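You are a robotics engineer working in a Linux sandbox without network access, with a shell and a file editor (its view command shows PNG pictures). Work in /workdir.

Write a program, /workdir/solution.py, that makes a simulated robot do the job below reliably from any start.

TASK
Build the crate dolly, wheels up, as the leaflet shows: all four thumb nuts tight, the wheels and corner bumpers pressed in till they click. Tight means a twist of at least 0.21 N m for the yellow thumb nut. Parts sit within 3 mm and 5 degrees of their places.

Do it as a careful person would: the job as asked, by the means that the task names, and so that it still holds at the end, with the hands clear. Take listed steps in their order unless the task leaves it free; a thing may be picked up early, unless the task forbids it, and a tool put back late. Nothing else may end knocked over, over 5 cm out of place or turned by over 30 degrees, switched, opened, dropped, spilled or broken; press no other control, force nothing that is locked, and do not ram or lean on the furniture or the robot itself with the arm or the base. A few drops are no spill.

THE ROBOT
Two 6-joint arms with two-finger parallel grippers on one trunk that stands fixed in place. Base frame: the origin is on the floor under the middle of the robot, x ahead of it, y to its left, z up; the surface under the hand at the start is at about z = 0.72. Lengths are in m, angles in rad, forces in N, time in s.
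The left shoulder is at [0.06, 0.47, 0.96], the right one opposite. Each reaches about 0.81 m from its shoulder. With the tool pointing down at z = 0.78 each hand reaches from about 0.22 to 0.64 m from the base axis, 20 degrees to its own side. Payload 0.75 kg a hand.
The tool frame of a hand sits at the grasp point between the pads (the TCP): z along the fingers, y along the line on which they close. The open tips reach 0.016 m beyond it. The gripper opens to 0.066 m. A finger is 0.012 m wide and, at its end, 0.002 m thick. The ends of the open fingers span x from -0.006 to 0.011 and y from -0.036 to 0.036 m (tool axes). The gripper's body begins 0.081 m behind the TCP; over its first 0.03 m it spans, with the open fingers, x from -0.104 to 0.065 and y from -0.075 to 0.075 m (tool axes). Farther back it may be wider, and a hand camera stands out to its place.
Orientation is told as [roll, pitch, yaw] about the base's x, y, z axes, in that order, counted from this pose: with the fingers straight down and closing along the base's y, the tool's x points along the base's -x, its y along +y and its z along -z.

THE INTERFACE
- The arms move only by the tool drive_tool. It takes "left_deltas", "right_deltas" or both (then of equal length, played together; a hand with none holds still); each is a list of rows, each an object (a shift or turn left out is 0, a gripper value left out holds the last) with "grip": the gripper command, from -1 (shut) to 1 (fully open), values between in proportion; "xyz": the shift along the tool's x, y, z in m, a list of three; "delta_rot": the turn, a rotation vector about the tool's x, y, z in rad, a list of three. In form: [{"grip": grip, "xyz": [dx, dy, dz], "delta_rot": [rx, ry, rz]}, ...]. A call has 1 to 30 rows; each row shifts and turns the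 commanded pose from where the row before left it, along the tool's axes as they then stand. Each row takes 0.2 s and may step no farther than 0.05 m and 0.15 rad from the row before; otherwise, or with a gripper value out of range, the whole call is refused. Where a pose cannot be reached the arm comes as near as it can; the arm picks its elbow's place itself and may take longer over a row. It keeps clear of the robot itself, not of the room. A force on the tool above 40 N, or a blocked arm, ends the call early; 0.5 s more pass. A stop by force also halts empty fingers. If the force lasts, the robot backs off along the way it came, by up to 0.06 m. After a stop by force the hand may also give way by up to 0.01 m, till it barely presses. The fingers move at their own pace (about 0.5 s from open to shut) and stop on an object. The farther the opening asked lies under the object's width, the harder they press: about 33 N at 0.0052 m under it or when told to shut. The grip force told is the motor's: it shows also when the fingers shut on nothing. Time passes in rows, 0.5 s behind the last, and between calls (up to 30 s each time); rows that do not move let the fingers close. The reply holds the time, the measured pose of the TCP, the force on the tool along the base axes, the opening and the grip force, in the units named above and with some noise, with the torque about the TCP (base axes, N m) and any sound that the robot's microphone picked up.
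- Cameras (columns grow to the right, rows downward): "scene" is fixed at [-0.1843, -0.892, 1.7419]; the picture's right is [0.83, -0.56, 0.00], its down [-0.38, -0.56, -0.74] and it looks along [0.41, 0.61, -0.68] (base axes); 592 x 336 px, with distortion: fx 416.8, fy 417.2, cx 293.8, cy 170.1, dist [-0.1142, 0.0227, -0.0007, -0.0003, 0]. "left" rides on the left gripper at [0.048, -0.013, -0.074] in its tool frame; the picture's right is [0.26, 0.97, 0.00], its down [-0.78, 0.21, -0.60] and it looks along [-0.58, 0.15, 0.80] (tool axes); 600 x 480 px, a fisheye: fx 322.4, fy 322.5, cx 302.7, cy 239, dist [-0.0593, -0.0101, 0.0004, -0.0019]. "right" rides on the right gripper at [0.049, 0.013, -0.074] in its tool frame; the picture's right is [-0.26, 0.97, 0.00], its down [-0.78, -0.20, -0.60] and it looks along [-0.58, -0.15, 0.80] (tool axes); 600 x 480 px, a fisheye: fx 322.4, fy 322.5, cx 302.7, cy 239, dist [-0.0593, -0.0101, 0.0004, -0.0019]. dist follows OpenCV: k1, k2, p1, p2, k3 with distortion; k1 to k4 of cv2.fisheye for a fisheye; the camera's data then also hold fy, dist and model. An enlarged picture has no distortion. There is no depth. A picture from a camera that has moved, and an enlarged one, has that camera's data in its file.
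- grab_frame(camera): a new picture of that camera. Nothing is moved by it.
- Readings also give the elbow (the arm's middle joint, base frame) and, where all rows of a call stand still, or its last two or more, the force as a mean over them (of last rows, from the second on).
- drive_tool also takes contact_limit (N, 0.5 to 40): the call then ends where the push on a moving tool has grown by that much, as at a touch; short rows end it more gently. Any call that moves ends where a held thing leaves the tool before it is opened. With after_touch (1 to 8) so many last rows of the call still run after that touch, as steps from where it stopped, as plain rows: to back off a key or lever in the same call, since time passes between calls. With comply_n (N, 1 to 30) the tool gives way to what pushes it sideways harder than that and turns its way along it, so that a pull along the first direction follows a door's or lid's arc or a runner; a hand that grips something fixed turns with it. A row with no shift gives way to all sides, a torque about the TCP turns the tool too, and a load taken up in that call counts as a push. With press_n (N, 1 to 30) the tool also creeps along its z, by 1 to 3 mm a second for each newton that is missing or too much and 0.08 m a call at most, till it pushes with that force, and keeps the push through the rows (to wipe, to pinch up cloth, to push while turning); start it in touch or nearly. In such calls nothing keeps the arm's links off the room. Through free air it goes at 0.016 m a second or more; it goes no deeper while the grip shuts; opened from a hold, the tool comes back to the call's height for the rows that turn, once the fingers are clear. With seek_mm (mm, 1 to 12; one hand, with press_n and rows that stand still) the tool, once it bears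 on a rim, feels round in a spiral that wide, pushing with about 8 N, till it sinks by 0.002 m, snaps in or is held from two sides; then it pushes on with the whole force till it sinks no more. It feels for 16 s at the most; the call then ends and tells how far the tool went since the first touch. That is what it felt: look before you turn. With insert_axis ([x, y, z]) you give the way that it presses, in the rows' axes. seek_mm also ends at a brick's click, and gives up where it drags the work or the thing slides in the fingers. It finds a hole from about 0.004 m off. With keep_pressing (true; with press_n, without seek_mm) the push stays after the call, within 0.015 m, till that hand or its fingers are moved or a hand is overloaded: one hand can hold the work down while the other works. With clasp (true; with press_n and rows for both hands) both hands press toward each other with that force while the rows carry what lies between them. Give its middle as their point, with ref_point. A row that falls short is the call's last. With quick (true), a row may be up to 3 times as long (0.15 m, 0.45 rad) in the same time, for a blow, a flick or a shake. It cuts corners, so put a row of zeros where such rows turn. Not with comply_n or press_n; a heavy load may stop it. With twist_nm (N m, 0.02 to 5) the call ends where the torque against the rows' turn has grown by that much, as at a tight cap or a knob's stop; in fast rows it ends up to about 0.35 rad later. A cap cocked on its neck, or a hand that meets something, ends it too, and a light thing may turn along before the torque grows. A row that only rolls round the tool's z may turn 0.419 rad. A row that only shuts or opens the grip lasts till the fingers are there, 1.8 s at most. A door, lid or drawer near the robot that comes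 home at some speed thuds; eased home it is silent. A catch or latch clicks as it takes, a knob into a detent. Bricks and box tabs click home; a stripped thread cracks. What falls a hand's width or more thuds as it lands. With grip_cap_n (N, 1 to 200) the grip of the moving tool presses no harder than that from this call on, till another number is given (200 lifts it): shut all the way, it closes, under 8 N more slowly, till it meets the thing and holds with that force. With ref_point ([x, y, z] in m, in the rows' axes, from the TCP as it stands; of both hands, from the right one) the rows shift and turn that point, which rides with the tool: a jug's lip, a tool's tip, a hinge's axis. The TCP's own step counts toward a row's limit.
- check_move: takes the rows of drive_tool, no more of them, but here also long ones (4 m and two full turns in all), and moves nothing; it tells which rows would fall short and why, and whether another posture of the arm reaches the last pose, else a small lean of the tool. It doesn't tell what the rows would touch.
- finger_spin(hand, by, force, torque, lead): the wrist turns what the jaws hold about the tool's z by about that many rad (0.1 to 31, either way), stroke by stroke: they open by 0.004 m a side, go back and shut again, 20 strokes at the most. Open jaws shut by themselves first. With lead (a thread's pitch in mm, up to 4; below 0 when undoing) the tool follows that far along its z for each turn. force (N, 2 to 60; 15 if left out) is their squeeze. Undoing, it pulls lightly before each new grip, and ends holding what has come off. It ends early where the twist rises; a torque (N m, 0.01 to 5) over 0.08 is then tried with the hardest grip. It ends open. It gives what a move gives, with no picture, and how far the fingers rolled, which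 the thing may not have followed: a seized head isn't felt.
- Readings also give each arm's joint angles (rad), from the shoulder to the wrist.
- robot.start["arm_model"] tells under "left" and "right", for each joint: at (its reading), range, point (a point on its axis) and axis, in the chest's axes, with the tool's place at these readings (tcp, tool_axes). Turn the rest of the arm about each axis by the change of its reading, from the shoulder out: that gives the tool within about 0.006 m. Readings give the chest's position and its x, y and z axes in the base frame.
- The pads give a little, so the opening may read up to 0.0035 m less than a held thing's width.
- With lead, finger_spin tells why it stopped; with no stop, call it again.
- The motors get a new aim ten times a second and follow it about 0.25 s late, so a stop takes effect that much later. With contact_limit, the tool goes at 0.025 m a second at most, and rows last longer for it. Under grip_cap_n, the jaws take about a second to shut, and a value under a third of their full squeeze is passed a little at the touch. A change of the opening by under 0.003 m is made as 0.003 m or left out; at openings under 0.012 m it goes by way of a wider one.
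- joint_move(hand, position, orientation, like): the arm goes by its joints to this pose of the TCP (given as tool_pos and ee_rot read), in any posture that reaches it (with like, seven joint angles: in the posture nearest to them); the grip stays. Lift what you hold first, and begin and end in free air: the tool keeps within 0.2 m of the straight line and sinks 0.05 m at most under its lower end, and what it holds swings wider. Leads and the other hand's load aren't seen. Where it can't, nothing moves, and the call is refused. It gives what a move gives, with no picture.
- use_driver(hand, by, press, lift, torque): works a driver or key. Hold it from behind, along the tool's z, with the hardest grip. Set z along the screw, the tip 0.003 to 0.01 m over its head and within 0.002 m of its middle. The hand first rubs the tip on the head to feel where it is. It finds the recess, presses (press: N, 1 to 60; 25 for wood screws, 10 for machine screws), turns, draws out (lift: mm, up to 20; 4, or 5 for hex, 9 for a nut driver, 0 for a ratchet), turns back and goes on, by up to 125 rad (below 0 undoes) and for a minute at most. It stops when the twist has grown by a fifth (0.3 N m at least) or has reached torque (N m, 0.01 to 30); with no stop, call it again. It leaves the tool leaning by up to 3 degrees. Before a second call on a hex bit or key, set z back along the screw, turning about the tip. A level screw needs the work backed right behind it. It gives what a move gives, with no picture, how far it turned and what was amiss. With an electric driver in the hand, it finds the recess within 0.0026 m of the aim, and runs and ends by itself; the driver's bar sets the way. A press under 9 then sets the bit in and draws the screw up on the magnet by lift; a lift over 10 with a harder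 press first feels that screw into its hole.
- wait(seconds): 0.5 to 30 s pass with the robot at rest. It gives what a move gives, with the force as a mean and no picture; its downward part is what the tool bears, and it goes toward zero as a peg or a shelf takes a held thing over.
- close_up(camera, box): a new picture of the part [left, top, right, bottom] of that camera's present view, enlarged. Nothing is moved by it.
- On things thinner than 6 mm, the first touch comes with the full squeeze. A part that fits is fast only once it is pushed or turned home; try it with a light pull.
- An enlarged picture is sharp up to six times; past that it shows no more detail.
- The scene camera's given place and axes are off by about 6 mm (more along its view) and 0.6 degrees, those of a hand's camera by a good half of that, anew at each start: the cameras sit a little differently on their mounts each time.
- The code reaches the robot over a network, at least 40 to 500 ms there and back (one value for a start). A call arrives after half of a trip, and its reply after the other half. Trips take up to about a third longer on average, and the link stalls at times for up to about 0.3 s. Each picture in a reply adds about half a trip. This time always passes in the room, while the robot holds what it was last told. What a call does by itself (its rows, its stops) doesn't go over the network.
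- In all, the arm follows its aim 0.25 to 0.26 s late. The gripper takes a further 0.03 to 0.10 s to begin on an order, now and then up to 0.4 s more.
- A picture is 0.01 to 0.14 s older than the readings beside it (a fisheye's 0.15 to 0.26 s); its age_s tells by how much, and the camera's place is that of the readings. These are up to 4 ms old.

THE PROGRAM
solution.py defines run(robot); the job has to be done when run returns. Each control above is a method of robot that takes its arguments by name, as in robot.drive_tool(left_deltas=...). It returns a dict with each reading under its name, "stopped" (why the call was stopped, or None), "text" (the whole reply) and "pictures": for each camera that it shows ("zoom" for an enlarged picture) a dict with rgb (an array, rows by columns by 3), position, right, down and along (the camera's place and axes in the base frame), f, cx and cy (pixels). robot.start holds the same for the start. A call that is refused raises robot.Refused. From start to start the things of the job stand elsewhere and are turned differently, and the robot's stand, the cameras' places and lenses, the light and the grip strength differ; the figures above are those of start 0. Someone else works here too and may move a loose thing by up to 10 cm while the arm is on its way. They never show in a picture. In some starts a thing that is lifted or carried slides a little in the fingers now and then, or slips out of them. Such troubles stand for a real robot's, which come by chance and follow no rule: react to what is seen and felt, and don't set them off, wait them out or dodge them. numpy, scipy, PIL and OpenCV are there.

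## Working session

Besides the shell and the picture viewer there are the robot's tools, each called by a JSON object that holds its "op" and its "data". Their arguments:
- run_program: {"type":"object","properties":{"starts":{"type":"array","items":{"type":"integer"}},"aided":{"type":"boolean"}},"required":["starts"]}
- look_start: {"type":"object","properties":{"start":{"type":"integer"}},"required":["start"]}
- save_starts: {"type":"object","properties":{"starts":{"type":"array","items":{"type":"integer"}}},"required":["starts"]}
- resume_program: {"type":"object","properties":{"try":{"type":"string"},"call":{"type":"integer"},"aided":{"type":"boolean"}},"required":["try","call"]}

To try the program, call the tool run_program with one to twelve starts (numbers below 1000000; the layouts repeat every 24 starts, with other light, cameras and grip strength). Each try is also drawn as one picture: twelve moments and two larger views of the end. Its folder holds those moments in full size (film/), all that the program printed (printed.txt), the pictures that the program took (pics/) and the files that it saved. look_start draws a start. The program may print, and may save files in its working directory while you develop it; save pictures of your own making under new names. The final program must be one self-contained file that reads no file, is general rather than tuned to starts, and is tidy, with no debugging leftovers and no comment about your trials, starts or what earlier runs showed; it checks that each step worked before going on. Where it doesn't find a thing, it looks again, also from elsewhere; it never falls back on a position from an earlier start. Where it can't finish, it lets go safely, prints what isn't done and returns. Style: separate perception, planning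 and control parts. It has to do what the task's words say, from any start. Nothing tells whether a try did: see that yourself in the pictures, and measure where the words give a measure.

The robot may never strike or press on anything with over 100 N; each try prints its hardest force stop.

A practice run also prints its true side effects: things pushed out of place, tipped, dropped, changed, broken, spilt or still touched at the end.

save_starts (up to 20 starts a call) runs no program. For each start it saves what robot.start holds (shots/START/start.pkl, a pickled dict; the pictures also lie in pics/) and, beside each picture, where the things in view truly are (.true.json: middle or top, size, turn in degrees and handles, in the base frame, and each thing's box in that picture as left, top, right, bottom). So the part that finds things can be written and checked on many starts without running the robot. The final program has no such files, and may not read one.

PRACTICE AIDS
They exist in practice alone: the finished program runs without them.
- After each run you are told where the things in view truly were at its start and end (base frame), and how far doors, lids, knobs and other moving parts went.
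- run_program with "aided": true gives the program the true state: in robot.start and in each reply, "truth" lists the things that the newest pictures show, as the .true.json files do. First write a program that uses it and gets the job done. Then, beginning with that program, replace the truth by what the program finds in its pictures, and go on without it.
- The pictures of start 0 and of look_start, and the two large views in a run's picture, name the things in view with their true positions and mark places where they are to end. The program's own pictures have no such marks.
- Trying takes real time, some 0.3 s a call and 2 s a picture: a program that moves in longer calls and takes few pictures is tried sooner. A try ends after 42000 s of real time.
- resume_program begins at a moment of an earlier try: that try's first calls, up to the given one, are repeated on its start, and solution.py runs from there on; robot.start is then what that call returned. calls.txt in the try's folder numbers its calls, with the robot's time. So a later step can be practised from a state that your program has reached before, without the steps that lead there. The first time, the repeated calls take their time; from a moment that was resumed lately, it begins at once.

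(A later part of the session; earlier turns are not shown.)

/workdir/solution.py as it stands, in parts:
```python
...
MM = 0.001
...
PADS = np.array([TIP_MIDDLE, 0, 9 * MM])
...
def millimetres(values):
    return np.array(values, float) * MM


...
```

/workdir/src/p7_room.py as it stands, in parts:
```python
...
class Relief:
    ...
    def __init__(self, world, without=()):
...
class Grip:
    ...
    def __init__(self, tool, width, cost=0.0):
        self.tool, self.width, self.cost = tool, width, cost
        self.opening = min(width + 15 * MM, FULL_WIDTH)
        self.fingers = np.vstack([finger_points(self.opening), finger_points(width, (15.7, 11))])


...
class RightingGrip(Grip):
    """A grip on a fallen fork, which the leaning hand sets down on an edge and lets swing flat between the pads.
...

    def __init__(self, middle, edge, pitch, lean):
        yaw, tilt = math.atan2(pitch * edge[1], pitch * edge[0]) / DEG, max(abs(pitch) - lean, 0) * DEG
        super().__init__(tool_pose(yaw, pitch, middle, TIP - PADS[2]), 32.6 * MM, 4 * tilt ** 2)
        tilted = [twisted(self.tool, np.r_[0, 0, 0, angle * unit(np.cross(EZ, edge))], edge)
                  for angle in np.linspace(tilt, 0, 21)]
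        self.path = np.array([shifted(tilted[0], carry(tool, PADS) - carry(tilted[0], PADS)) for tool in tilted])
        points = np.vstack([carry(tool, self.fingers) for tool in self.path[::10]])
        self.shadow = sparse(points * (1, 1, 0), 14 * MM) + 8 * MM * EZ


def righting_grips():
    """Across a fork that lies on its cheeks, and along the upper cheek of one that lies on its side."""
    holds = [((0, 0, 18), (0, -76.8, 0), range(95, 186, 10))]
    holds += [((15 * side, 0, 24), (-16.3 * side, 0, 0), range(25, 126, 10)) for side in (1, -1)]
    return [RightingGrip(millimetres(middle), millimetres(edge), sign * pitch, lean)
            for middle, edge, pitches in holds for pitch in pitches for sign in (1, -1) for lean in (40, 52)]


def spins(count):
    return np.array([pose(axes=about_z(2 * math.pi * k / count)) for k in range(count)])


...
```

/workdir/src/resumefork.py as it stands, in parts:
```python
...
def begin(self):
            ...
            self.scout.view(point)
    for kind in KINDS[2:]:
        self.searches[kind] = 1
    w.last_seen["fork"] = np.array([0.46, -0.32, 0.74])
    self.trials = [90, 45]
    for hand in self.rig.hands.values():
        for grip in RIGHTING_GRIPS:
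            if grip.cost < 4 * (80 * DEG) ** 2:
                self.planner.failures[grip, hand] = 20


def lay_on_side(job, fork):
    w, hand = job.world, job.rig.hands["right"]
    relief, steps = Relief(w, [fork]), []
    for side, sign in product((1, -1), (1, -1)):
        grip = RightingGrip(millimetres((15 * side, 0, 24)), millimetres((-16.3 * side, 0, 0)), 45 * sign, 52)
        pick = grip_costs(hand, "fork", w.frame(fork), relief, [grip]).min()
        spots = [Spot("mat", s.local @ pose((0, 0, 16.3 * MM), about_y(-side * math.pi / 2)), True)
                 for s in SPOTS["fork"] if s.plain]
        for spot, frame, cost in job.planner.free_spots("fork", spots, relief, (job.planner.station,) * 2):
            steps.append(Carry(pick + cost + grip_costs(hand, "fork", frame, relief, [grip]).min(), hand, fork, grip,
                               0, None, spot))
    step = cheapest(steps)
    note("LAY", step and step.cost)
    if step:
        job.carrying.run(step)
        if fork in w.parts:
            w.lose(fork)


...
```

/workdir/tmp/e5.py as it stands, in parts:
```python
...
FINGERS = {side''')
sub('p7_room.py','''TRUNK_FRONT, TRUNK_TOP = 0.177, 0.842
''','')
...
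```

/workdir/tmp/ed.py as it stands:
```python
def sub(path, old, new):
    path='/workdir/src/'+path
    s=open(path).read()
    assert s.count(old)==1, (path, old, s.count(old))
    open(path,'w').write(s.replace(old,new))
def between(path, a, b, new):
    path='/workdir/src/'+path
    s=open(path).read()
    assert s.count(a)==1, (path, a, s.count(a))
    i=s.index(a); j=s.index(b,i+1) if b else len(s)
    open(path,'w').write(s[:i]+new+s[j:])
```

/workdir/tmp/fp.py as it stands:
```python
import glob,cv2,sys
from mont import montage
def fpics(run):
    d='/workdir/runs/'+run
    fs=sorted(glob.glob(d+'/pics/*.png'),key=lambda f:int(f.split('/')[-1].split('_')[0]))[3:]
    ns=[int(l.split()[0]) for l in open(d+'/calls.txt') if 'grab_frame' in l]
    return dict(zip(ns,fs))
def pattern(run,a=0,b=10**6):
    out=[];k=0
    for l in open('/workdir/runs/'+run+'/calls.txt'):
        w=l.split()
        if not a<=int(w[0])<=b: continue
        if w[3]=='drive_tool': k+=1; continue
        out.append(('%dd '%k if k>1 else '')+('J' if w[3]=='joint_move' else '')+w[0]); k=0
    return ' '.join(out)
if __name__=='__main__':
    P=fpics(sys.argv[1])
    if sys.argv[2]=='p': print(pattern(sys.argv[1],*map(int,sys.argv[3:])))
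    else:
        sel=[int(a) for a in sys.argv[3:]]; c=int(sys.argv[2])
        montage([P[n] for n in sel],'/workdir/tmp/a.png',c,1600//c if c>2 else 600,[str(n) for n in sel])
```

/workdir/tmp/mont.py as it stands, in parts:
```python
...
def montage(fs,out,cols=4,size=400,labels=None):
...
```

```bash
cd /workdir/runs/045_start186; grep -v -E "anchor|refit (nut|wheel|bumper)|along|CHECKPOINT" x.txt | cut -c1-170 | sed -n '/STEP/,$p' | head -36; ls pics | grep png | tr '\n' ' '
```

```text
21 STEP standup right cost 12.6 pitch 135 tilt 83 to [  60. -220.    0.]
23 go right 6 [ 486.1 -313.4  808.7] lean 11 q [ 3.   6.5 14.7  1.4 12.5  3.3] miss [ 2.2  0.7  0.4  0.9 -5.4 -3.5]
24   refit fork 0.54 156 [ 0.2  0.4  0.9  0.7 21.5 17.2]
26   refit fork 0.64 178 [ 0.2 -0.  -0.5 -0.6 15.9  0. ]
28   at grip [-0.  -0.7 -0.5  1.9 -1.9 -0.4]
29   gripped 32.40 32.70
31 go right 11 [ 692.8 -151.4  838.6] lean 52 q [ 5.7 10.4  8.8 -8.   6.5 12. ] miss [ 1.3  0.3  3.3  0.6 -7.7  0.8]
35   touch [-10.7  -7.7   5.1] 32.80
36   swung [2.4 1.7 2.6] 32.80 [-2.  -3.6 -2.2 -5.7  4.5 -6.9]
39 SEARCH fork 0
41 go right 16 [ 557.7 -170.   849.7] lean 10 q [ 5.4  8.1 10.2  0.1 12.   3.5] miss [-1.  -0.7 -0.7  2.9 -1.7 -0.2]
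42 ADMIT fork 0.55 [ 591.2 -150.6  727.3] tilt 0 []
42 LAY 6.24
44 go right 13 [ 591.2 -175.5  799.1] lean 45 q [ 2.6 10.  10.3  9.5 11.1 14.6] miss [-1.   1.1  2.4  8.1 -1.7  1.7]
45   refit fork 0.57 236 [1.1 0.4 0.7 8.4 0.4 5.9]
47   refit fork 0.59 294 [-0.2  0.2  0.8  8.5  2.4  5. ]
50   at grip [ 0.1 -0.2  0.3  4.2  1.4 -1.9]
51   gripped 34.40 33.00
53 LAY TROUBLE the fingers did not close on the fork
53 STEP carry right fork [  40.6 -218.3    0.8] grip 2 cost 3.5 to near right
54 go right 12 [ 597.5 -150.   809.3] lean 16 q [ 5.7 10.   8.  -0.9 11.6  6.6] miss [ 1.2 -1.7 -0.1 -0.5 -0.2 -5.8]
55   refit fork 0.52 258 [-0.9 -0.1  1.4  3.3  0.2 -2.3]
57   refit fork 0.59 318 [ 0.2  0.2  0.9  0.9  0.9 -5.2]
60   at grip [-0.9  0.3  0.   3.2  1.   4. ]
61   gripped 32.40 32.50
63 go right 13 [356.6   6.9 841.7] lean 16 q [ 9.4  6.8 13.   2.4  9.7 -4.4] miss [-0.6  0.2 -3.9 -7.6 -0.5  2. ]
65   refit fork 0.58 339 [0.  0.8 0.5 6.7 1.4 9.1]
67   refit fork 0.56 339 [-0.  -0.   0.   0.6 -0.1  0.9]
71   lined up [ 0.5  0.1  0.1  3.  -4.5 -2.3]
73   refit fork 0.52 336 [-0.  -0.1  0.1  3.3 -1.5 -0.5]
73   hooked [-0.5 -0.2 13. ] [ 0.3 12.8  6.9] [1.3 1.1 2.5]
74   lower 7.50 lag 0.96 [-3.9 -7.8  1.9]
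75   lower 2.25 lag 2.56 [1.9 0.8 3.4]
76   lower -3.00 lag 4.17 [-1.1 -2.7  6.4]
77   refit fork 0.55 327 [ 0.2  0.2 -0.1 -0.   1.8 -3.3]
77   down [0.1 1.2 1.9] [-1.1 -2.7  6.4]
389_right.png 391_scene.png 392_left.png 393_right.png 398_right.png 400_right.png 402_right.png 404_right.png 406_right.png 409_right.png 411_right.png 413_right.png 415_right.png 418_right.png 420_right.png 427_right.png 432_right.png 437_right.png 440_right.png 442_right.png 451_right.png 453_right.png 461_right.png 463_right.png 470_right.png 474_right.png 477_right.png 
```

```bash
cd /workdir/tmp; python3 - <<'E'
from ed import *
sub('p7_room.py','def __init__(self, middle, edge, pitch, lean):','def __init__(self, middle, width, edge, pitch, lean):')
sub('p7_room.py','TIP - PADS[2]), 32.6 * MM, 4 * tilt','TIP - PADS[2]), width, 4 * tilt')
between('p7_room.py','    holds = [((0, 0, 18)','def spins(count):','''    holds = [((0, 0, 18), 32.6, (0, -76.8, 0), range(95, 186, 10))]
    holds += [((15 * side, 0, 24), 35, (-16.3 * side, 0, 0), range(25, 126, 10)) for side in (1, -1)]
    return [RightingGrip(*map(millimetres, hold), sign * pitch, lean)
            for *hold, pitches in holds for pitch in pitches for sign in (1, -1) for lean in (40, 52)]


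''')
sub('p7_room.py','''    return [RightingGrip(*map(millimetres, hold), sign * pitch, lean)
            for *hold, pitches in holds for pitch in pitches for sign in (1, -1) for lean in (40, 52)]''','''    return [RightingGrip(millimetres(middle), width * MM, millimetres(edge), sign * pitch, lean)
            for middle, width, edge, pitches in holds for pitch in pitches for sign in (1, -1) for lean in (40, 52)]''')
sub('resumefork.py','millimetres((15 * side, 0, 24)), millimetres','millimetres((15 * side, 0, 24)), 35 * MM, millimetres')
sub('resumefork.py','self.planner.failures[grip, hand] = 20','self.planner.failures[grip, hand] = 0')
E
cd ..; python3 build.py dev; cat src/resumefork.py >> solution.py
```

```text
3591 lines
```

{"op": "resume_program", "data": {"try": "043_start186", "call": 345}}

```text
start 186: the program ran to its end; ended at 685 s after 77 calls; force stops 0; side effects: none; picture: runs/046_start186/film.png
truly, at the start (base frame, m): dolly brace middle [0.407, 0.242, 0.74], turned -90.0 degrees; dolly brace middle [0.407, -0.102, 0.74], turned -90.0 degrees; wheel fork middle [0.43, 0.483, 0.747], turned -69.0 degrees; wheel fork middle [0.642, 0.328, 0.747], turned -90.0 degrees; wheel fork middle [0.515, -0.188, 0.747], turned -90.0 degrees; wheel fork middle [0.642, -0.188, 0.747], turned -90.0 degrees; yellow thumb nut middle [0.347, 0.402, 0.728], turned 9.0 degrees; dolly wheel middle [0.634, 0.565, 0.739], turned -77.0 degrees; corner bumper middle [0.533, 0.439, 0.736], turned 16.0 degrees; yellow thumb nut middle [0.348, 0.205, 0.728], turned -158.0 degrees; dolly wheel middle [0.694, 0.389, 0.745], turned -42.0 degrees; corner bumper middle [0.629, 0.457, 0.736], turned -90.0 degrees; yellow thumb nut middle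 [0.462, -0.237, 0.734], turned 80.0 degrees; dolly wheel middle [0.557, -0.258, 0.751], turned -90.0 degrees; corner bumper middle [0.584, -0.359, 0.735], turned 19.0 degrees; yellow thumb nut middle [0.495, -0.382, 0.728], turned 65.0 degrees
truly, at the end (base frame, m): dolly brace middle [0.373, 0.133, 0.754], turned -102.0 degrees; dolly brace middle [0.502, 0.105, 0.749], turned -102.0 degrees; wheel fork middle [0.397, 0.237, 0.778], turned 168.0 degrees; wheel fork middle [0.525, 0.21, 0.774], turned 167.0 degrees; wheel fork middle [0.351, 0.03, 0.78], turned -12.0 degrees; wheel fork middle [0.48, 0.002, 0.775], turned -12.0 degrees; yellow thumb nut middle [0.347, 0.402, 0.728], turned 9.0 degrees; dolly wheel middle [0.634, 0.565, 0.739], turned -77.0 degrees; corner bumper middle [0.533, 0.439, 0.736], turned 16.0 degrees; yellow thumb nut middle [0.561, 0.344, 0.734], turned 54.0 degrees; dolly wheel middle [0.694, 0.389, 0.745], turned -43.0 degrees; corner bumper middle [0.629, 0.457, 0.736], turned -90.0 degrees; yellow thumb nut middle [0.462, -0.237, 0.734], turned 80.0 degrees; dolly wheel middle [0.557, -0.258, 0.751], turned -90.0 degrees; corner bumper middle [0.584, -0.359, 0.735], turned 19.0 degrees; yellow thumb nut middle [0.495, -0.382, 0.728], turned 65.0 degrees
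Not done: far left nut, far left wheel, far left bumper, far right nut, far right wheel, far right bumper, near left nut, near left wheel, near left bumper, near right nut, near right wheel, near right bumper
stopped early
```

```bash
cd /workdir/runs/046_start186; grep -v -E "anchor|refit (nut|wheel|bumper)|along|CHECKPOINT" x.txt | cut -c1-170 | sed -n '/STEP/,$p' | head -22
```

```text
21 STEP standup right cost 10.1 pitch 115 tilt 63 to [  60. -220.    0.]
23 go right 10 [ 487.9 -313.2  805.6] lean 31 q [ 2.7  9.2 10.5  2.2 17.4  3. ] miss [ 0.3  0.2 -0.2  0.4 -0.8 -6. ]
24   refit fork 0.46 180 [ 0.4  0.3  0.8 -0.7 27.  15.6]
26   refit fork 0.52 216 [-0.4 -0.  -1.6 -5.5 15.8 -6.3]
29   at grip [ 0.  -0.1  1.   0.5 -0.1  0.8]
30   gripped 32.00 33.00
32 go right 13 [ 664.4 -151.5  836.8] lean 52 q [ 6.   9.4 10.9 -9.5  6.2 13.9] miss [  3.    1.2   4.4   1.6 -12.1   6.7]
37   touch [-7.3 -3.8  3.2] 32.80
38   swung [0.8 1.1 4.2] 32.80 [-1.7 -2.8 -4.4 -6.7  7.2 -8.4]
41 SEARCH fork 0
43 go right 16 [ 556.9 -170.8  849.7] lean 10 q [ 5.4  7.9 10.3  0.1 11.9  3.5] miss [-1.  -0.5 -5.2 -4.6  6.1  0.4]
44 ADMIT fork 0.52 [ 610.3 -151.5  726.8] tilt 1 []
44 LAY None
44 STEP carry right fork [  59.8 -219.7    1. ] grip 3 cost 3.6 to near right
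46 go right 6 [ 613.4 -151.8  810.1] lean 24 q [ 5.7  9.6  9.2 -2.2  9.7  7.6] miss [ 0.7  2.1 -0.8 -0.6 -1.   0.3]
47   refit fork 0.55 282 [ 0.3  1.1  1.1  0.7  0.7 -0.9]
49   refit fork 0.59 336 [ 0.2 -0.1  0.8 -0.9  1.7 -6.1]
52   at grip [-0.5  0.2 -0.8  1.  -1.   3.3]
53   gripped 32.40 33.10
55 go right 15 [355.6   2.9 843.2] lean 24 q [ 9.3  6.1 14.6  3.5  7.7 -5.5] miss [-0.5  0.2 -1.1  2.5  4.5 -1.6]
56   refit fork 0.55 339 [-0.1 -0.5  0.4  3.7 -0.8  6.8]
58   refit fork 0.53 339 [-0.1 -0.  -0.  -0.3  0.8  1.5]
```

```bash
cd /workdir/tmp; python3 - <<'E'
from ed import *
sub('resumefork.py','self.planner.failures[grip, hand] = 0','self.planner.failures[grip, hand] = 20')
sub('resumefork.py','for side, sign in product((1, -1), (1, -1)):','for side, sign in product((1, -1), (1, -1, 0.8, -0.8, 1.2, -1.2)):')
E
cd ..; python3 build.py dev; cat src/resumefork.py >> solution.py
```

```text
3591 lines
```

{"op": "resume_program", "data": {"try": "043_start186", "call": 345}}

```text
start 186: the program ran to its end; ended at 1568 s after 473 calls; force stops 0; side effects: none; picture: runs/047_start186/film.png
truly, at the start (base frame, m): dolly brace middle [0.407, 0.242, 0.74], turned -90.0 degrees; dolly brace middle [0.407, -0.102, 0.74], turned -90.0 degrees; wheel fork middle [0.43, 0.483, 0.747], turned -69.0 degrees; wheel fork middle [0.642, 0.328, 0.747], turned -90.0 degrees; wheel fork middle [0.515, -0.188, 0.747], turned -90.0 degrees; wheel fork middle [0.642, -0.188, 0.747], turned -90.0 degrees; yellow thumb nut middle [0.347, 0.402, 0.728], turned 9.0 degrees; dolly wheel middle [0.634, 0.565, 0.739], turned -77.0 degrees; corner bumper middle [0.533, 0.439, 0.736], turned 16.0 degrees; yellow thumb nut middle [0.348, 0.205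, 0.728], turned -158.0 degrees; dolly wheel middle [0.694, 0.389, 0.745], turned -42.0 degrees; corner bumper middle [0.629, 0.457, 0.736], turned -90.0 degrees; yellow thumb nut middle [0.462, -0.237, 0.734], turned 80.0 degrees; dolly wheel middle [0.557, -0.258, 0.751], turned -90.0 degrees; corner bumper middle [0.584, -0.359, 0.735], turned 19.0 degrees; yellow thumb nut middle [0.495, -0.382, 0.728], turned 65.0 degrees
truly, at the end (base frame, m): dolly brace middle [0.373, 0.133, 0.754], turned -102.0 degrees; dolly brace middle [0.502, 0.105, 0.749], turned -102.0 degrees; wheel fork middle [0.397, 0.237, 0.778], turned 168.0 degrees; wheel fork middle [0.525, 0.21, 0.774], turned 167.0 degrees; wheel fork middle [0.352, 0.029, 0.78], turned -12.0 degrees; wheel fork middle [0.48, 0.002, 0.775], turned -12.0 degrees; yellow thumb nut middle [0.347, 0.402, 0.728], turned 9.0 degrees; dolly wheel middle [0.634, 0.565, 0.739], turned -77.0 degrees; corner bumper middle [0.533, 0.439, 0.736], turned 16.0 degrees; yellow thumb nut middle [0.561, 0.344, 0.734], turned 54.0 degrees; dolly wheel middle [0.694, 0.389, 0.745], turned -43.0 degrees; corner bumper middle [0.629, 0.457, 0.736], turned -90.0 degrees; yellow thumb nut middle [0.462, -0.237, 0.734], turned 80.0 degrees; dolly wheel middle [0.557, -0.258, 0.751], turned -90.0 degrees; corner bumper middle [0.584, -0.359, 0.735], turned 19.0 degrees; yellow thumb nut middle [0.495, -0.382, 0.728], turned 65.0 degrees
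Not done: far left nut, far left wheel, far left bumper, far right nut, far right wheel, far right bumper, near left nut, near left wheel, near left bumper, near right nut, near right wheel, near right bumper
Setback (3 x): the fork is no longer there.
stopped early
```

```bash
cd /workdir/runs/047_start186; grep -v -E "anchor|refit (nut|wheel|bumper)|along|CHECKPOINT| go |calibrate|ADMIT (nut|wheel|bumper)|hint" x.txt | cut -c1-150 | sed -n '/STEP/,$p' | head -80
```

```text
21 STEP standup right cost 12.6 pitch 135 tilt 83 to [  60. -220.    0.]
24   refit fork 0.59 157 [ 0.4  0.2  1.5  1.3 21.9 12. ]
26   refit fork 0.67 176 [-0.3 -0.  -1.6 -0.9  1.1  0.3]
28   at grip [ 0.5  0.2  0.2  0.5 -4.8  1.5]
29   gripped 32.00 32.60
35   touch [-13.6  -8.6   3.2] 32.80
36   swung [1.  1.2 6.5] 29.20 [-4.7 -2.5 -6.5 -7.7 12.8 -1. ]
39 SEARCH fork 0
42 ADMIT fork 0.47 [ 580.7 -150.2  726.5] tilt 0 []
42 LAY 6.02
45   refit fork 0.57 220 [ 0.5  0.1  0.9  6.   2.6 -1.8]
47   refit fork 0.56 289 [-0.1  0.2  0.5  6.5  1.1  0.3]
50   at grip [-1.   0.1 -0.1 -0.6  2.7 -0.1]
51   gripped 0.00 25.80
53 LAY TROUBLE the fingers did not close on the fork
53 SEARCH fork 0
56 ADMIT fork 0.46 [ 581.1 -136.3  727.6] tilt 0 []
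56 LAY 6.38
59   refit fork 0.59 229 [1.5 0.7 0.8 8.4 3.3 5.4]
61   refit fork 0.56 291 [-0.1  0.3  0.5  7.7  0.6  0.1]
66   at grip [ 1.3  0.5  1.6 -0.1 -6.   3.6]
67   gripped 0.00 24.50
69 LAY TROUBLE the fingers did not close on the fork
69 SEARCH fork 0
132 ADMIT fork 0.39 [307.  548.9 736.6] tilt 90 []
132 STEP standup left cost 19.1 pitch 85 tilt 45 to [-100.  385.    0.]
135   refit fork 0.22 231 [  5.6  -6.3   3.    2.2   8.  -13. ]
135 TROUBLE the fork is no longer there 
135 SEARCH fork 0
140 ADMIT fork 0.38 [306.9 552.3 735.3] tilt 87 []
140 STEP standup left cost 19.7 pitch 85 tilt 45 to [-100.  385.    0.]
143   refit fork 0.22 229 [ 7.7 -0.9  1.8 -2.1  1.9 -4.6]
143 TROUBLE the fork is no longer there 
143 SEARCH fork 0
227 SEARCH fork 1
293 SEARCH fork 2
302 ADMIT fork 0.38 [312.5 410.7 734.8] tilt 87 []
302 STEP standup left cost 4.0 pitch 45 tilt 5 to [ 60. 385.   0.]
306   refit fork 0.22 172 [ 7.1 -7.7 -0.4  0.3 -0.3  1.5]
306 TROUBLE the fork is no longer there 
306 SEARCH fork 0
388 SEARCH fork 1
436 ADMIT fork 0.54 [ 583.6 -107.6  722.8] tilt 2 []
436 STEP carry right fork [  34.6 -180.8   -1.7] grip 4 cost 5.3 to near right
440   refit fork 0.63 283 [ -0.7  -6.    0.7   1.8   2.4 -32.4]
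442   refit fork 0.52 355 [ 0.1 -0.1  0.3 -2.   2.3 -1.1]
448   at grip [-1.3 -1.  -1.6 -1.5  8.1  0.6]
449   gripped 32.80 33.10
452   refit fork 0.45 342 [ -0.1  -0.9  -3.2 -25.6   9.5  -5.7]
454   refit fork 0.44 344 [ 0.   0.1 -0.1  0.   1.2 -0.6]
459   lined up [ 0.4 -0.2  0.3 -2.2 -0.9 -1.3]
461   refit fork 0.43 339 [ 0.   0.   0.   3.6 -0.9  0.4]
461   hooked [ 0.6 -0.3 13.3] [ 0.8 12.9  7.1] [2.8 1.8 0. ]
462   lower 7.50 lag -0.68 [-7.2 -8.3  1.2]
463   lower 2.25 lag 1.46 [-1.2 -3.4  4.4]
464   lower -3.00 lag 2.98 [-1.9 -2.2  3.9]
465   refit fork 0.40 340 [ 0.1  0.3  0.  -2.5  2.4  1.2]
465   refit fork 0.40 334 [ 0.1  0.3  0.  -3.   2.6  0.9]
465   refit fork 0.41 332 [  0.8   3.1   4.9 188.3 -33.3  -4.6]
465   refit fork 0.38 292 [  1.1   5.8   4.2 240.4 -26.4  -2.4]
465   refit fork 0.35 249 [  1.7  10.8  -3.2 213.8 -28.5  -0.4]
465   refit fork 0.29 280 [-1.2 -4.2 -5.4  2.2 15.4  9.9]
465   refit fork 0.41 307 [  -0.5   -2.    -4.1 -158.    26.9    3.3]
465   refit fork 0.40 301 [  -0.8   -2.6   -9.6 -345.3   66.6    9.1]
465   refit fork 0.21 279 [-0.7 -4.1 -1.3 -8.6 15.7  3.2]
465   refit fork 0.17 280 [ -0.2  -1.6  -1.5 -31.8  16.6   4.3]
465   down [0.6 0.8 4.1] [-1.9 -2.2  3.9]
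468   refit fork 0.52 292 [ 0.1 -0.4  1.2  1.6 -3.   1. ]
468   verify fork near right [0.4 1.1 3.5]
```

```bash
cd /workdir/runs/047_start186; sed -n '/^69 SEARCH/,/^80 /p' x.txt | cut -c1-140 | head -24; cd ../../tmp; python3 - <<'E'
import glob
from mont import montage
from fp import *
d='/workdir/runs/047_start186'
fs=sorted(glob.glob(d+'/pics/*.png'),key=lambda f:int(f.split('/')[-1].split('_')[0]))
print([f.split('/')[-1] for f in fs[:32]])
montage(fs[17:29],'/workdir/tmp/a.png',4,400,[f.split('/')[-1] for f in fs[17:29]])
E
grep -v "#D$" ../src/p6_sight.py | sed -n '/def recheck/,/def place_deck_and_mat/p'
```

```text
69 SEARCH fork 0
71 go right 15 [ 545.2 -157.4  849.8] lean 10 q [ 5.7  7.9 10.6  0.  11.8  3.7] miss [-0.4 -0.8 -0.1 -0.7 -0.1  1.3]
72   anchor deck 0.73 242 [ 1.4 -0.9 -0.3  1.6  2.3 -0.2] 
72   anchor mat 0.76 133 [-0.1  0.  -1.   0.6  0.8 -0.7] 
72   refit wheel 0.70 107 [-0.2  0.   0.  -0.4 -0.3 -0.4]
73 go right 5 [515.  -83.1 840.5] lean 20 q [ 7.3  7.7 11.5 -1.1  9.5  5.3] miss [ 1.2 -2.2 -0.4 -0.9 -3.5 -3.1]
74   anchor deck 0.53 711 [ 0.5 -0.5  0.9  4.4 -0.  -1. ] 
74   anchor mat 0.71 118 [ 0.6 -0.8 -0.9 -0.9  0.1  1. ] 
74   refit wheel 0.63 108 [0.2 0.2 0.1 5.3 0.4 6.4]
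75 go right 8 [ 553.5 -246.6  855.2] lean 0 q [ 4.   7.7 10.6  0.6 13.5  2.5] miss [-3.5  1.8 -0.1 -2.4  2.9  7.6]
76   anchor deck 0.64 60 [-0.6 -1.1 -0.1 -1.8  0.8 -2.1] 
76   anchor mat 0.86 114 [ 0.2 -0.3 -1.  -0.5  0.2 -1.4] 
76   refit wheel 0.69 83 [-0.7  0.4  0.4 -6.   1.1 -2.7]
76   refit wheel 0.57 63 [ 1.  -0.1  0.3  3.2 -0.6 15.1]
76   refit nut 0.71 46 [-0.2 -0.6 -0.7  5.4 -0.2  0.1]
76   refit bumper 0.92 44 [-0.1  0.3 -0.4 -4.7  0.7 -0.7]
77 go right 6 [ 660.5 -253.2  840.5] lean 20 q [ 3.5  9.2  8.7 -0.1 10.6  2.6] miss [ 3.2  1.8  0.3  2.  -3.9 -2.3]
78   anchor mat 0.88 155 [ 0.3 -0.1 -0.9 -0.3 -1.  -1.2] 
78   refit wheel 0.58 97 [ -1.3   0.1  -0.1  -6.9   0.3 -16.8]
78   refit bumper 0.93 50 [ 0.4 -1.6  0.2 -7.1 -4.9  0.4]
78   hint [ 630.4 -141.8  737.6]
79 go right 6 [ 592.4 -163.4  849.8] lean 10 q [ 5.2  9.7  7.2  0.1 13.3  3.2] miss [ 1.9 -1.5  0.1 -1.2  2.4 -6.8]
80   anchor deck 0.86 65 [-0.2 -0.8  0.2 -0.1 -0.3 -4.3] 
['389_right.png', '391_scene.png', '392_left.png', '393_right.png', '398_right.png', '400_right.png', '402_right.png', '404_right.png', '406_right.png', '409_right.png', '411_right.png', '413_right.png', '415_right.png', '418_right.png', '420_right.png', '427_right.png', '432_right.png', '437_right.png', '440_right.png', '442_right.png', '452_right.png', '455_right.png', '457_right.png', '469_right.png', '471_right.png', '473_right.png', '475_right.png', '477_right.png', '479_right.png', '482_right.png', '484_right.png', '486_right.png']
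    def recheck(self, view, part):
        """Refit a loose part that should be in plain view, and forget it if it is not there."""
        frame = self.world.frame(part)
        if distance(frame[:3, 3], view.eye) > 0.8 * self.RANGE or not (view.shows_deck or view.shows_mat):
            return
        share = self.share_seen(view, part.kind, frame, self.world.bodies(without=(part,)))
        if share > 0.75:
            frame, support = self.refit(view, part, spreads(4, 1.5, 0.02, 0.04))
            if support < self.GONE:
                self.world.forget(part)
            elif support * share > 0.85 * part.score:
                self.world.put(part, frame)
                part.score = max(part.score, support * share)

    def admit(self, kind, score, frame):
        """Add a part that was found, unless a surer one is in that place, or the hand has twice found none there."""
        def clashes(other):
            return (world.is_at(other, kind, frame) or world.body(other).distance(carry(frame, CORES[kind])).min() < 0
                    or Body(part.shape, frame).distance(carry(world.frame(other), CORES[other.kind])).min() < 0)

        world = self.world
        part = next((old for old in world.absent if old not in world.parts and world.is_at(old, kind, frame)),
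                    Part(kind, "mat", frame))
        if part.absences >= 2:
            return
        part.score = score
        world.put(part, frame)
        part.tumbled = kind in world.dropped
        seats = [seat for seat in world.seats
                 if part.carrier == "deck" and seat.kind == kind and not seat.part and seat.holds(part.local)]
        rivals = [other for other in (world.loose() if seats else world.parts) if not other.held and clashes(other)]
        if any(other.seat or other.score - LOOKS[other.kind].shown > score - LOOKS[kind].shown for other in rivals):
            return
        world.parts = [other for other in world.parts if other not in rivals] + [part]
        for seat in seats:
            world.seat(part, seat, max(0, seat.misfit(part.local)[1]) * (kind == "nut"))

    def scan_seats(self, view, kind):
        """Admit the parts that sit unknown on their seats."""
        for seat in self.world.seats:
            frame = self.world.deck @ seat.local
            if seat.kind == kind and not seat.part and distance(frame[:3, 3], view.eye) < 0.8 * self.RANGE:
                score, frame = best_of(self.rated(view, kind, shifted(frame, rise * EZ), self.world.bodies(),
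                                                  spreads(1, 2, 0.015, 0.015)) for rise in {0.0, UNFASTENED[kind]})
                if score > LOOKS[kind].shown:
                    self.admit(kind, score, frame)

    def sightings(self, view, kind, focus):
        """The places, the scores and the poses of what may be loose parts of this kind that are not surely known."""
        world = self.world
        if kind == "brace":
            score, frame = self.find_brace(view)
            yield frame[:3, 3], score, frame
            return
        for point in self.patches(view, kind):
            unsure = [part for part in world.loose() if part.score < LOOKS[part.kind].shown + 0.12]
            known = [world.body(part, 5 * MM if focus is None or part.kind == kind else -1 * MM)
                     for part in world.parts if part not in unsure]
            if kind == "bumper":
                known.append(Body(SHAPES["fixtures"], world.mat, 8 * MM))
            if distance(point, view.eye) < self.RANGE and view.sees(point[None], known)[0]:
                thorough = focus is not None and (kind != "fork" or distance(point[:2], focus[:2]) < self.FOCUS)
                yield (point, *self.identify(view, kind, point, unsure, thorough))

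    def is_on_table(self, kind, frame):
        lowest = carry(inverse(self.world.mat) @ frame, PART_POINTS[kind])[:, 2].min()
        return self.in_scatter(frame[:3, 3] - 0.01 * EX) and lowest > -MAT_THICKNESS - 7 * MM

    def scan(self, view, kinds=KINDS[1:], focus=None):
        """Bring the list of parts up to date with a view; gives the places that are worth a closer look.

        With a focus, the point that is looked at, the parts may lie in any way and on their seats.
        """
        doubtful = []
        for part in self.world.loose():
            self.recheck(view, part)
        for kind in filter(self.world.wants, kinds):
            if focus is not None:
                self.scan_seats(view, kind)
            for point, score, frame in self.sightings(view, kind, focus):
                if score > LOOKS[kind].shown and self.world.wants(kind) and self.is_on_table(kind, frame):
                    self.admit(kind, score, frame)
                elif score >= HINTED.get(kind, -1):
                    doubtful.append(point)
        return doubtful

    def place_deck_and_mat(self, pictures):
```

View /workdir/tmp/a.png

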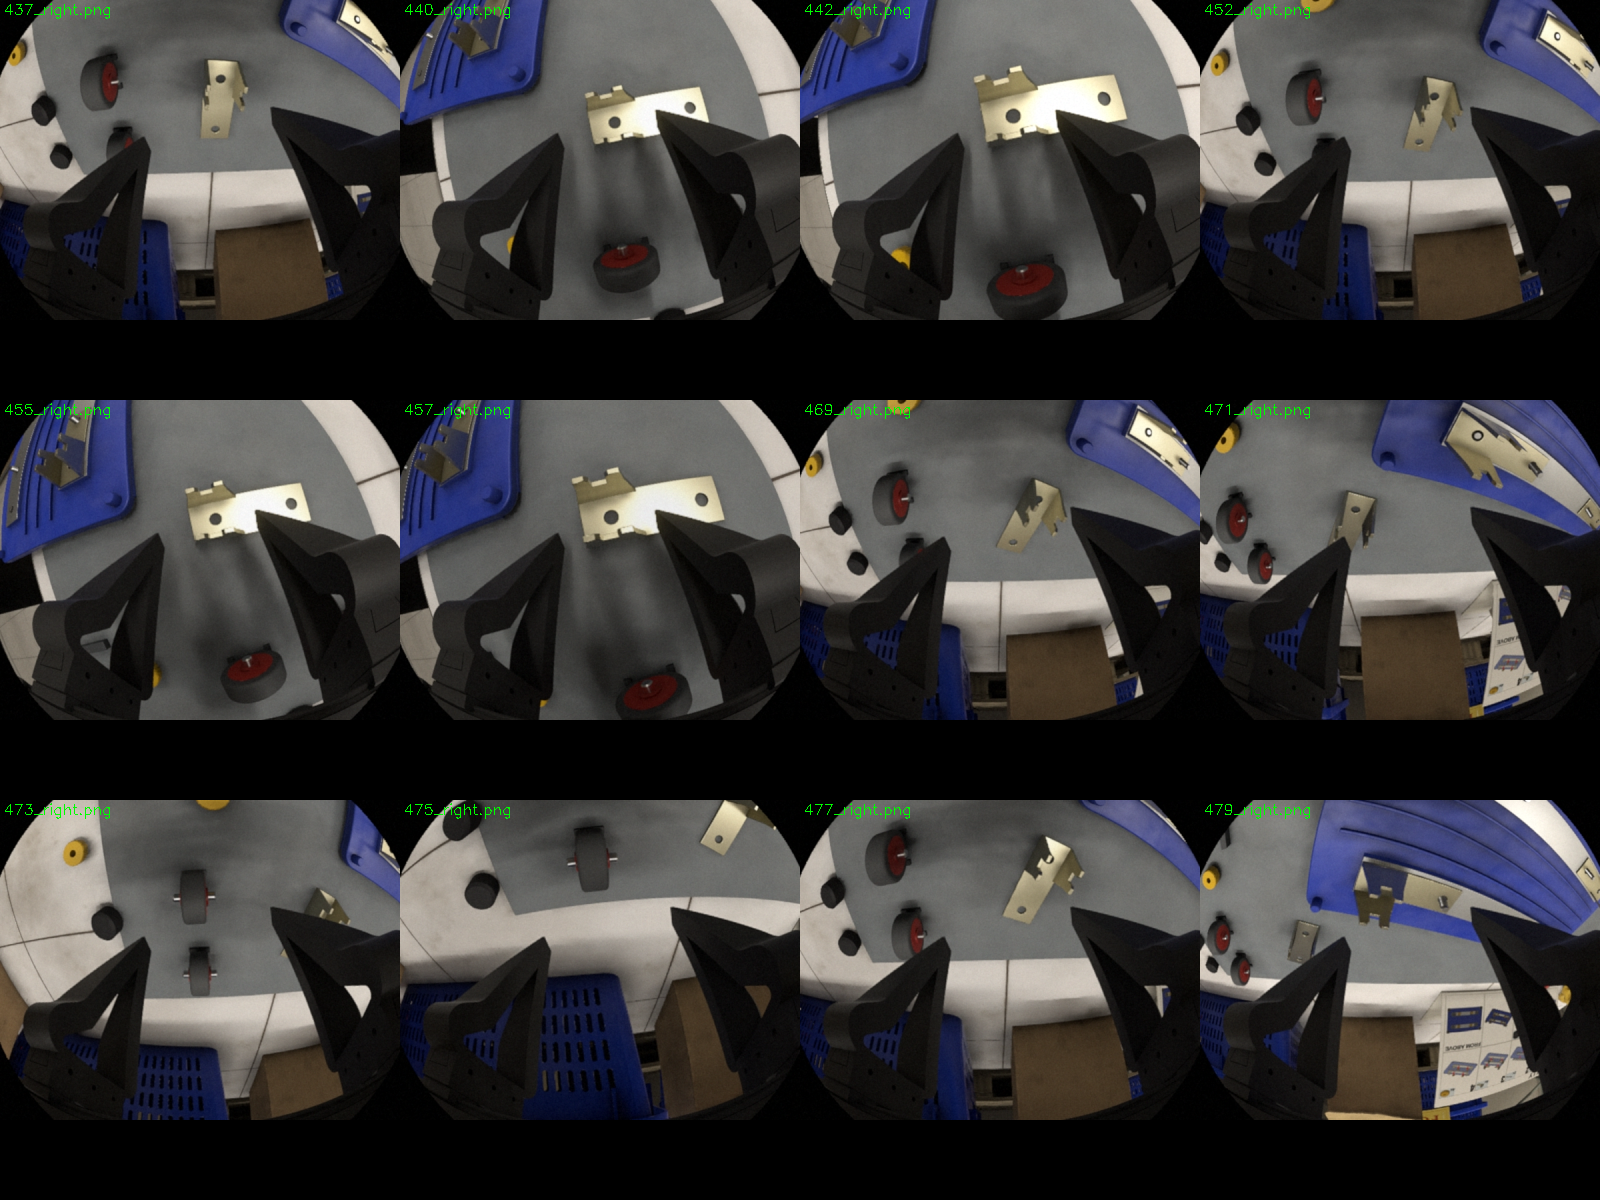

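```bash
cd /workdir; ls; ls -la src; wc -l src/*.py; diff -rq src src_043
```

```text
build.py
mkres.sh
pics
runs
shots
solution.py
src
src_018
src_020
src_021
src_022
src_022b
src_023
src_024
src_025
src_027
src_034
src_035
src_036
src_039
src_043
src_old
start0
tmp
total 260
drwxr-xr-x  3 agent agent  4096 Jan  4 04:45 .
drwxr-xr-x 23 agent agent  4096 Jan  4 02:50 ..
drwxr-xr-x  2 agent agent  4096 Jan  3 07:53 __pycache__
-rw-r--r--  1 agent agent  1079 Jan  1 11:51 dev.py
-rw-r--r--  1 agent agent  1978 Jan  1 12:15 devarm.py
-rw-r--r--  1 agent agent  3831 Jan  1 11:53 devfit.py
-rw-r--r--  1 agent agent  1203 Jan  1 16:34 devlog.py
-rw-r--r--  1 agent agent  3841 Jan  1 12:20 devparts.py
-rw-r--r--  1 agent agent  2312 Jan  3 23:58 devtail.py
-rw-r--r--  1 agent agent  7662 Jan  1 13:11 devx.py
-rw-r--r--  1 agent agent  2912 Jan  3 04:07 p0_base.py
-rw-r--r--  1 agent agent 10213 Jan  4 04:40 p10_job.py
-rw-r--r--  1 agent agent  6564 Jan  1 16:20 p1_shape.py
-rw-r--r--  1 agent agent  8710 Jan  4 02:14 p1b_kit.py
-rw-r--r--  1 agent agent  3607 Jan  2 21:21 p2_kin.py
-rw-r--r--  1 agent agent 16454 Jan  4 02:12 p3_view.py
-rw-r--r--  1 agent agent  5525 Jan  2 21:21 p4_belief.py
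-rw-r--r--  1 agent agent  6707 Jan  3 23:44 p4b_world.py
-rw-r--r--  1 agent agent 10300 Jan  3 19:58 p5_hand.py
-rw-r--r--  1 agent agent 30880 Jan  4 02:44 p6_sight.py
-rw-r--r--  1 agent agent 10766 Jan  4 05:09 p7_room.py
-rw-r--r--  1 agent agent 33656 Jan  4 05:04 p8_plan.py
-rw-r--r--  1 agent agent 30507 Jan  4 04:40 p9_work.py
-rw-r--r--  1 agent agent  1530 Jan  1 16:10 replay.py
-rw-r--r--  1 agent agent  3920 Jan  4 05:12 resumefork.py
-rw-r--r--  1 agent agent  1194 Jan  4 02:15 resumetail.py
-rw-r--r--  1 agent agent  1001 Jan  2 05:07 xlog.py
    23 src/dev.py
    34 src/devarm.py
    62 src/devfit.py
    27 src/devlog.py
    68 src/devparts.py
    65 src/devtail.py
   106 src/devx.py
    98 src/p0_base.py
   223 src/p10_job.py
   138 src/p1_shape.py
   202 src/p1b_kit.py
    82 src/p2_kin.py
   320 src/p3_view.py
   120 src/p4_belief.py
   162 src/p4b_world.py
   231 src/p5_hand.py
   537 src/p6_sight.py
   203 src/p7_room.py
   597 src/p8_plan.py
   624 src/p9_work.py
    31 src/replay.py
    97 src/resumefork.py
    41 src/resumetail.py
    21 src/xlog.py
  4112 total
Files src/p10_job.py and src_043/p10_job.py differ
Files src/p7_room.py and src_043/p7_room.py differ
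Files src/p8_plan.py and src_043/p8_plan.py differ
Files src/p9_work.py and src_043/p9_work.py differ
Only in src: resumefork.py
```

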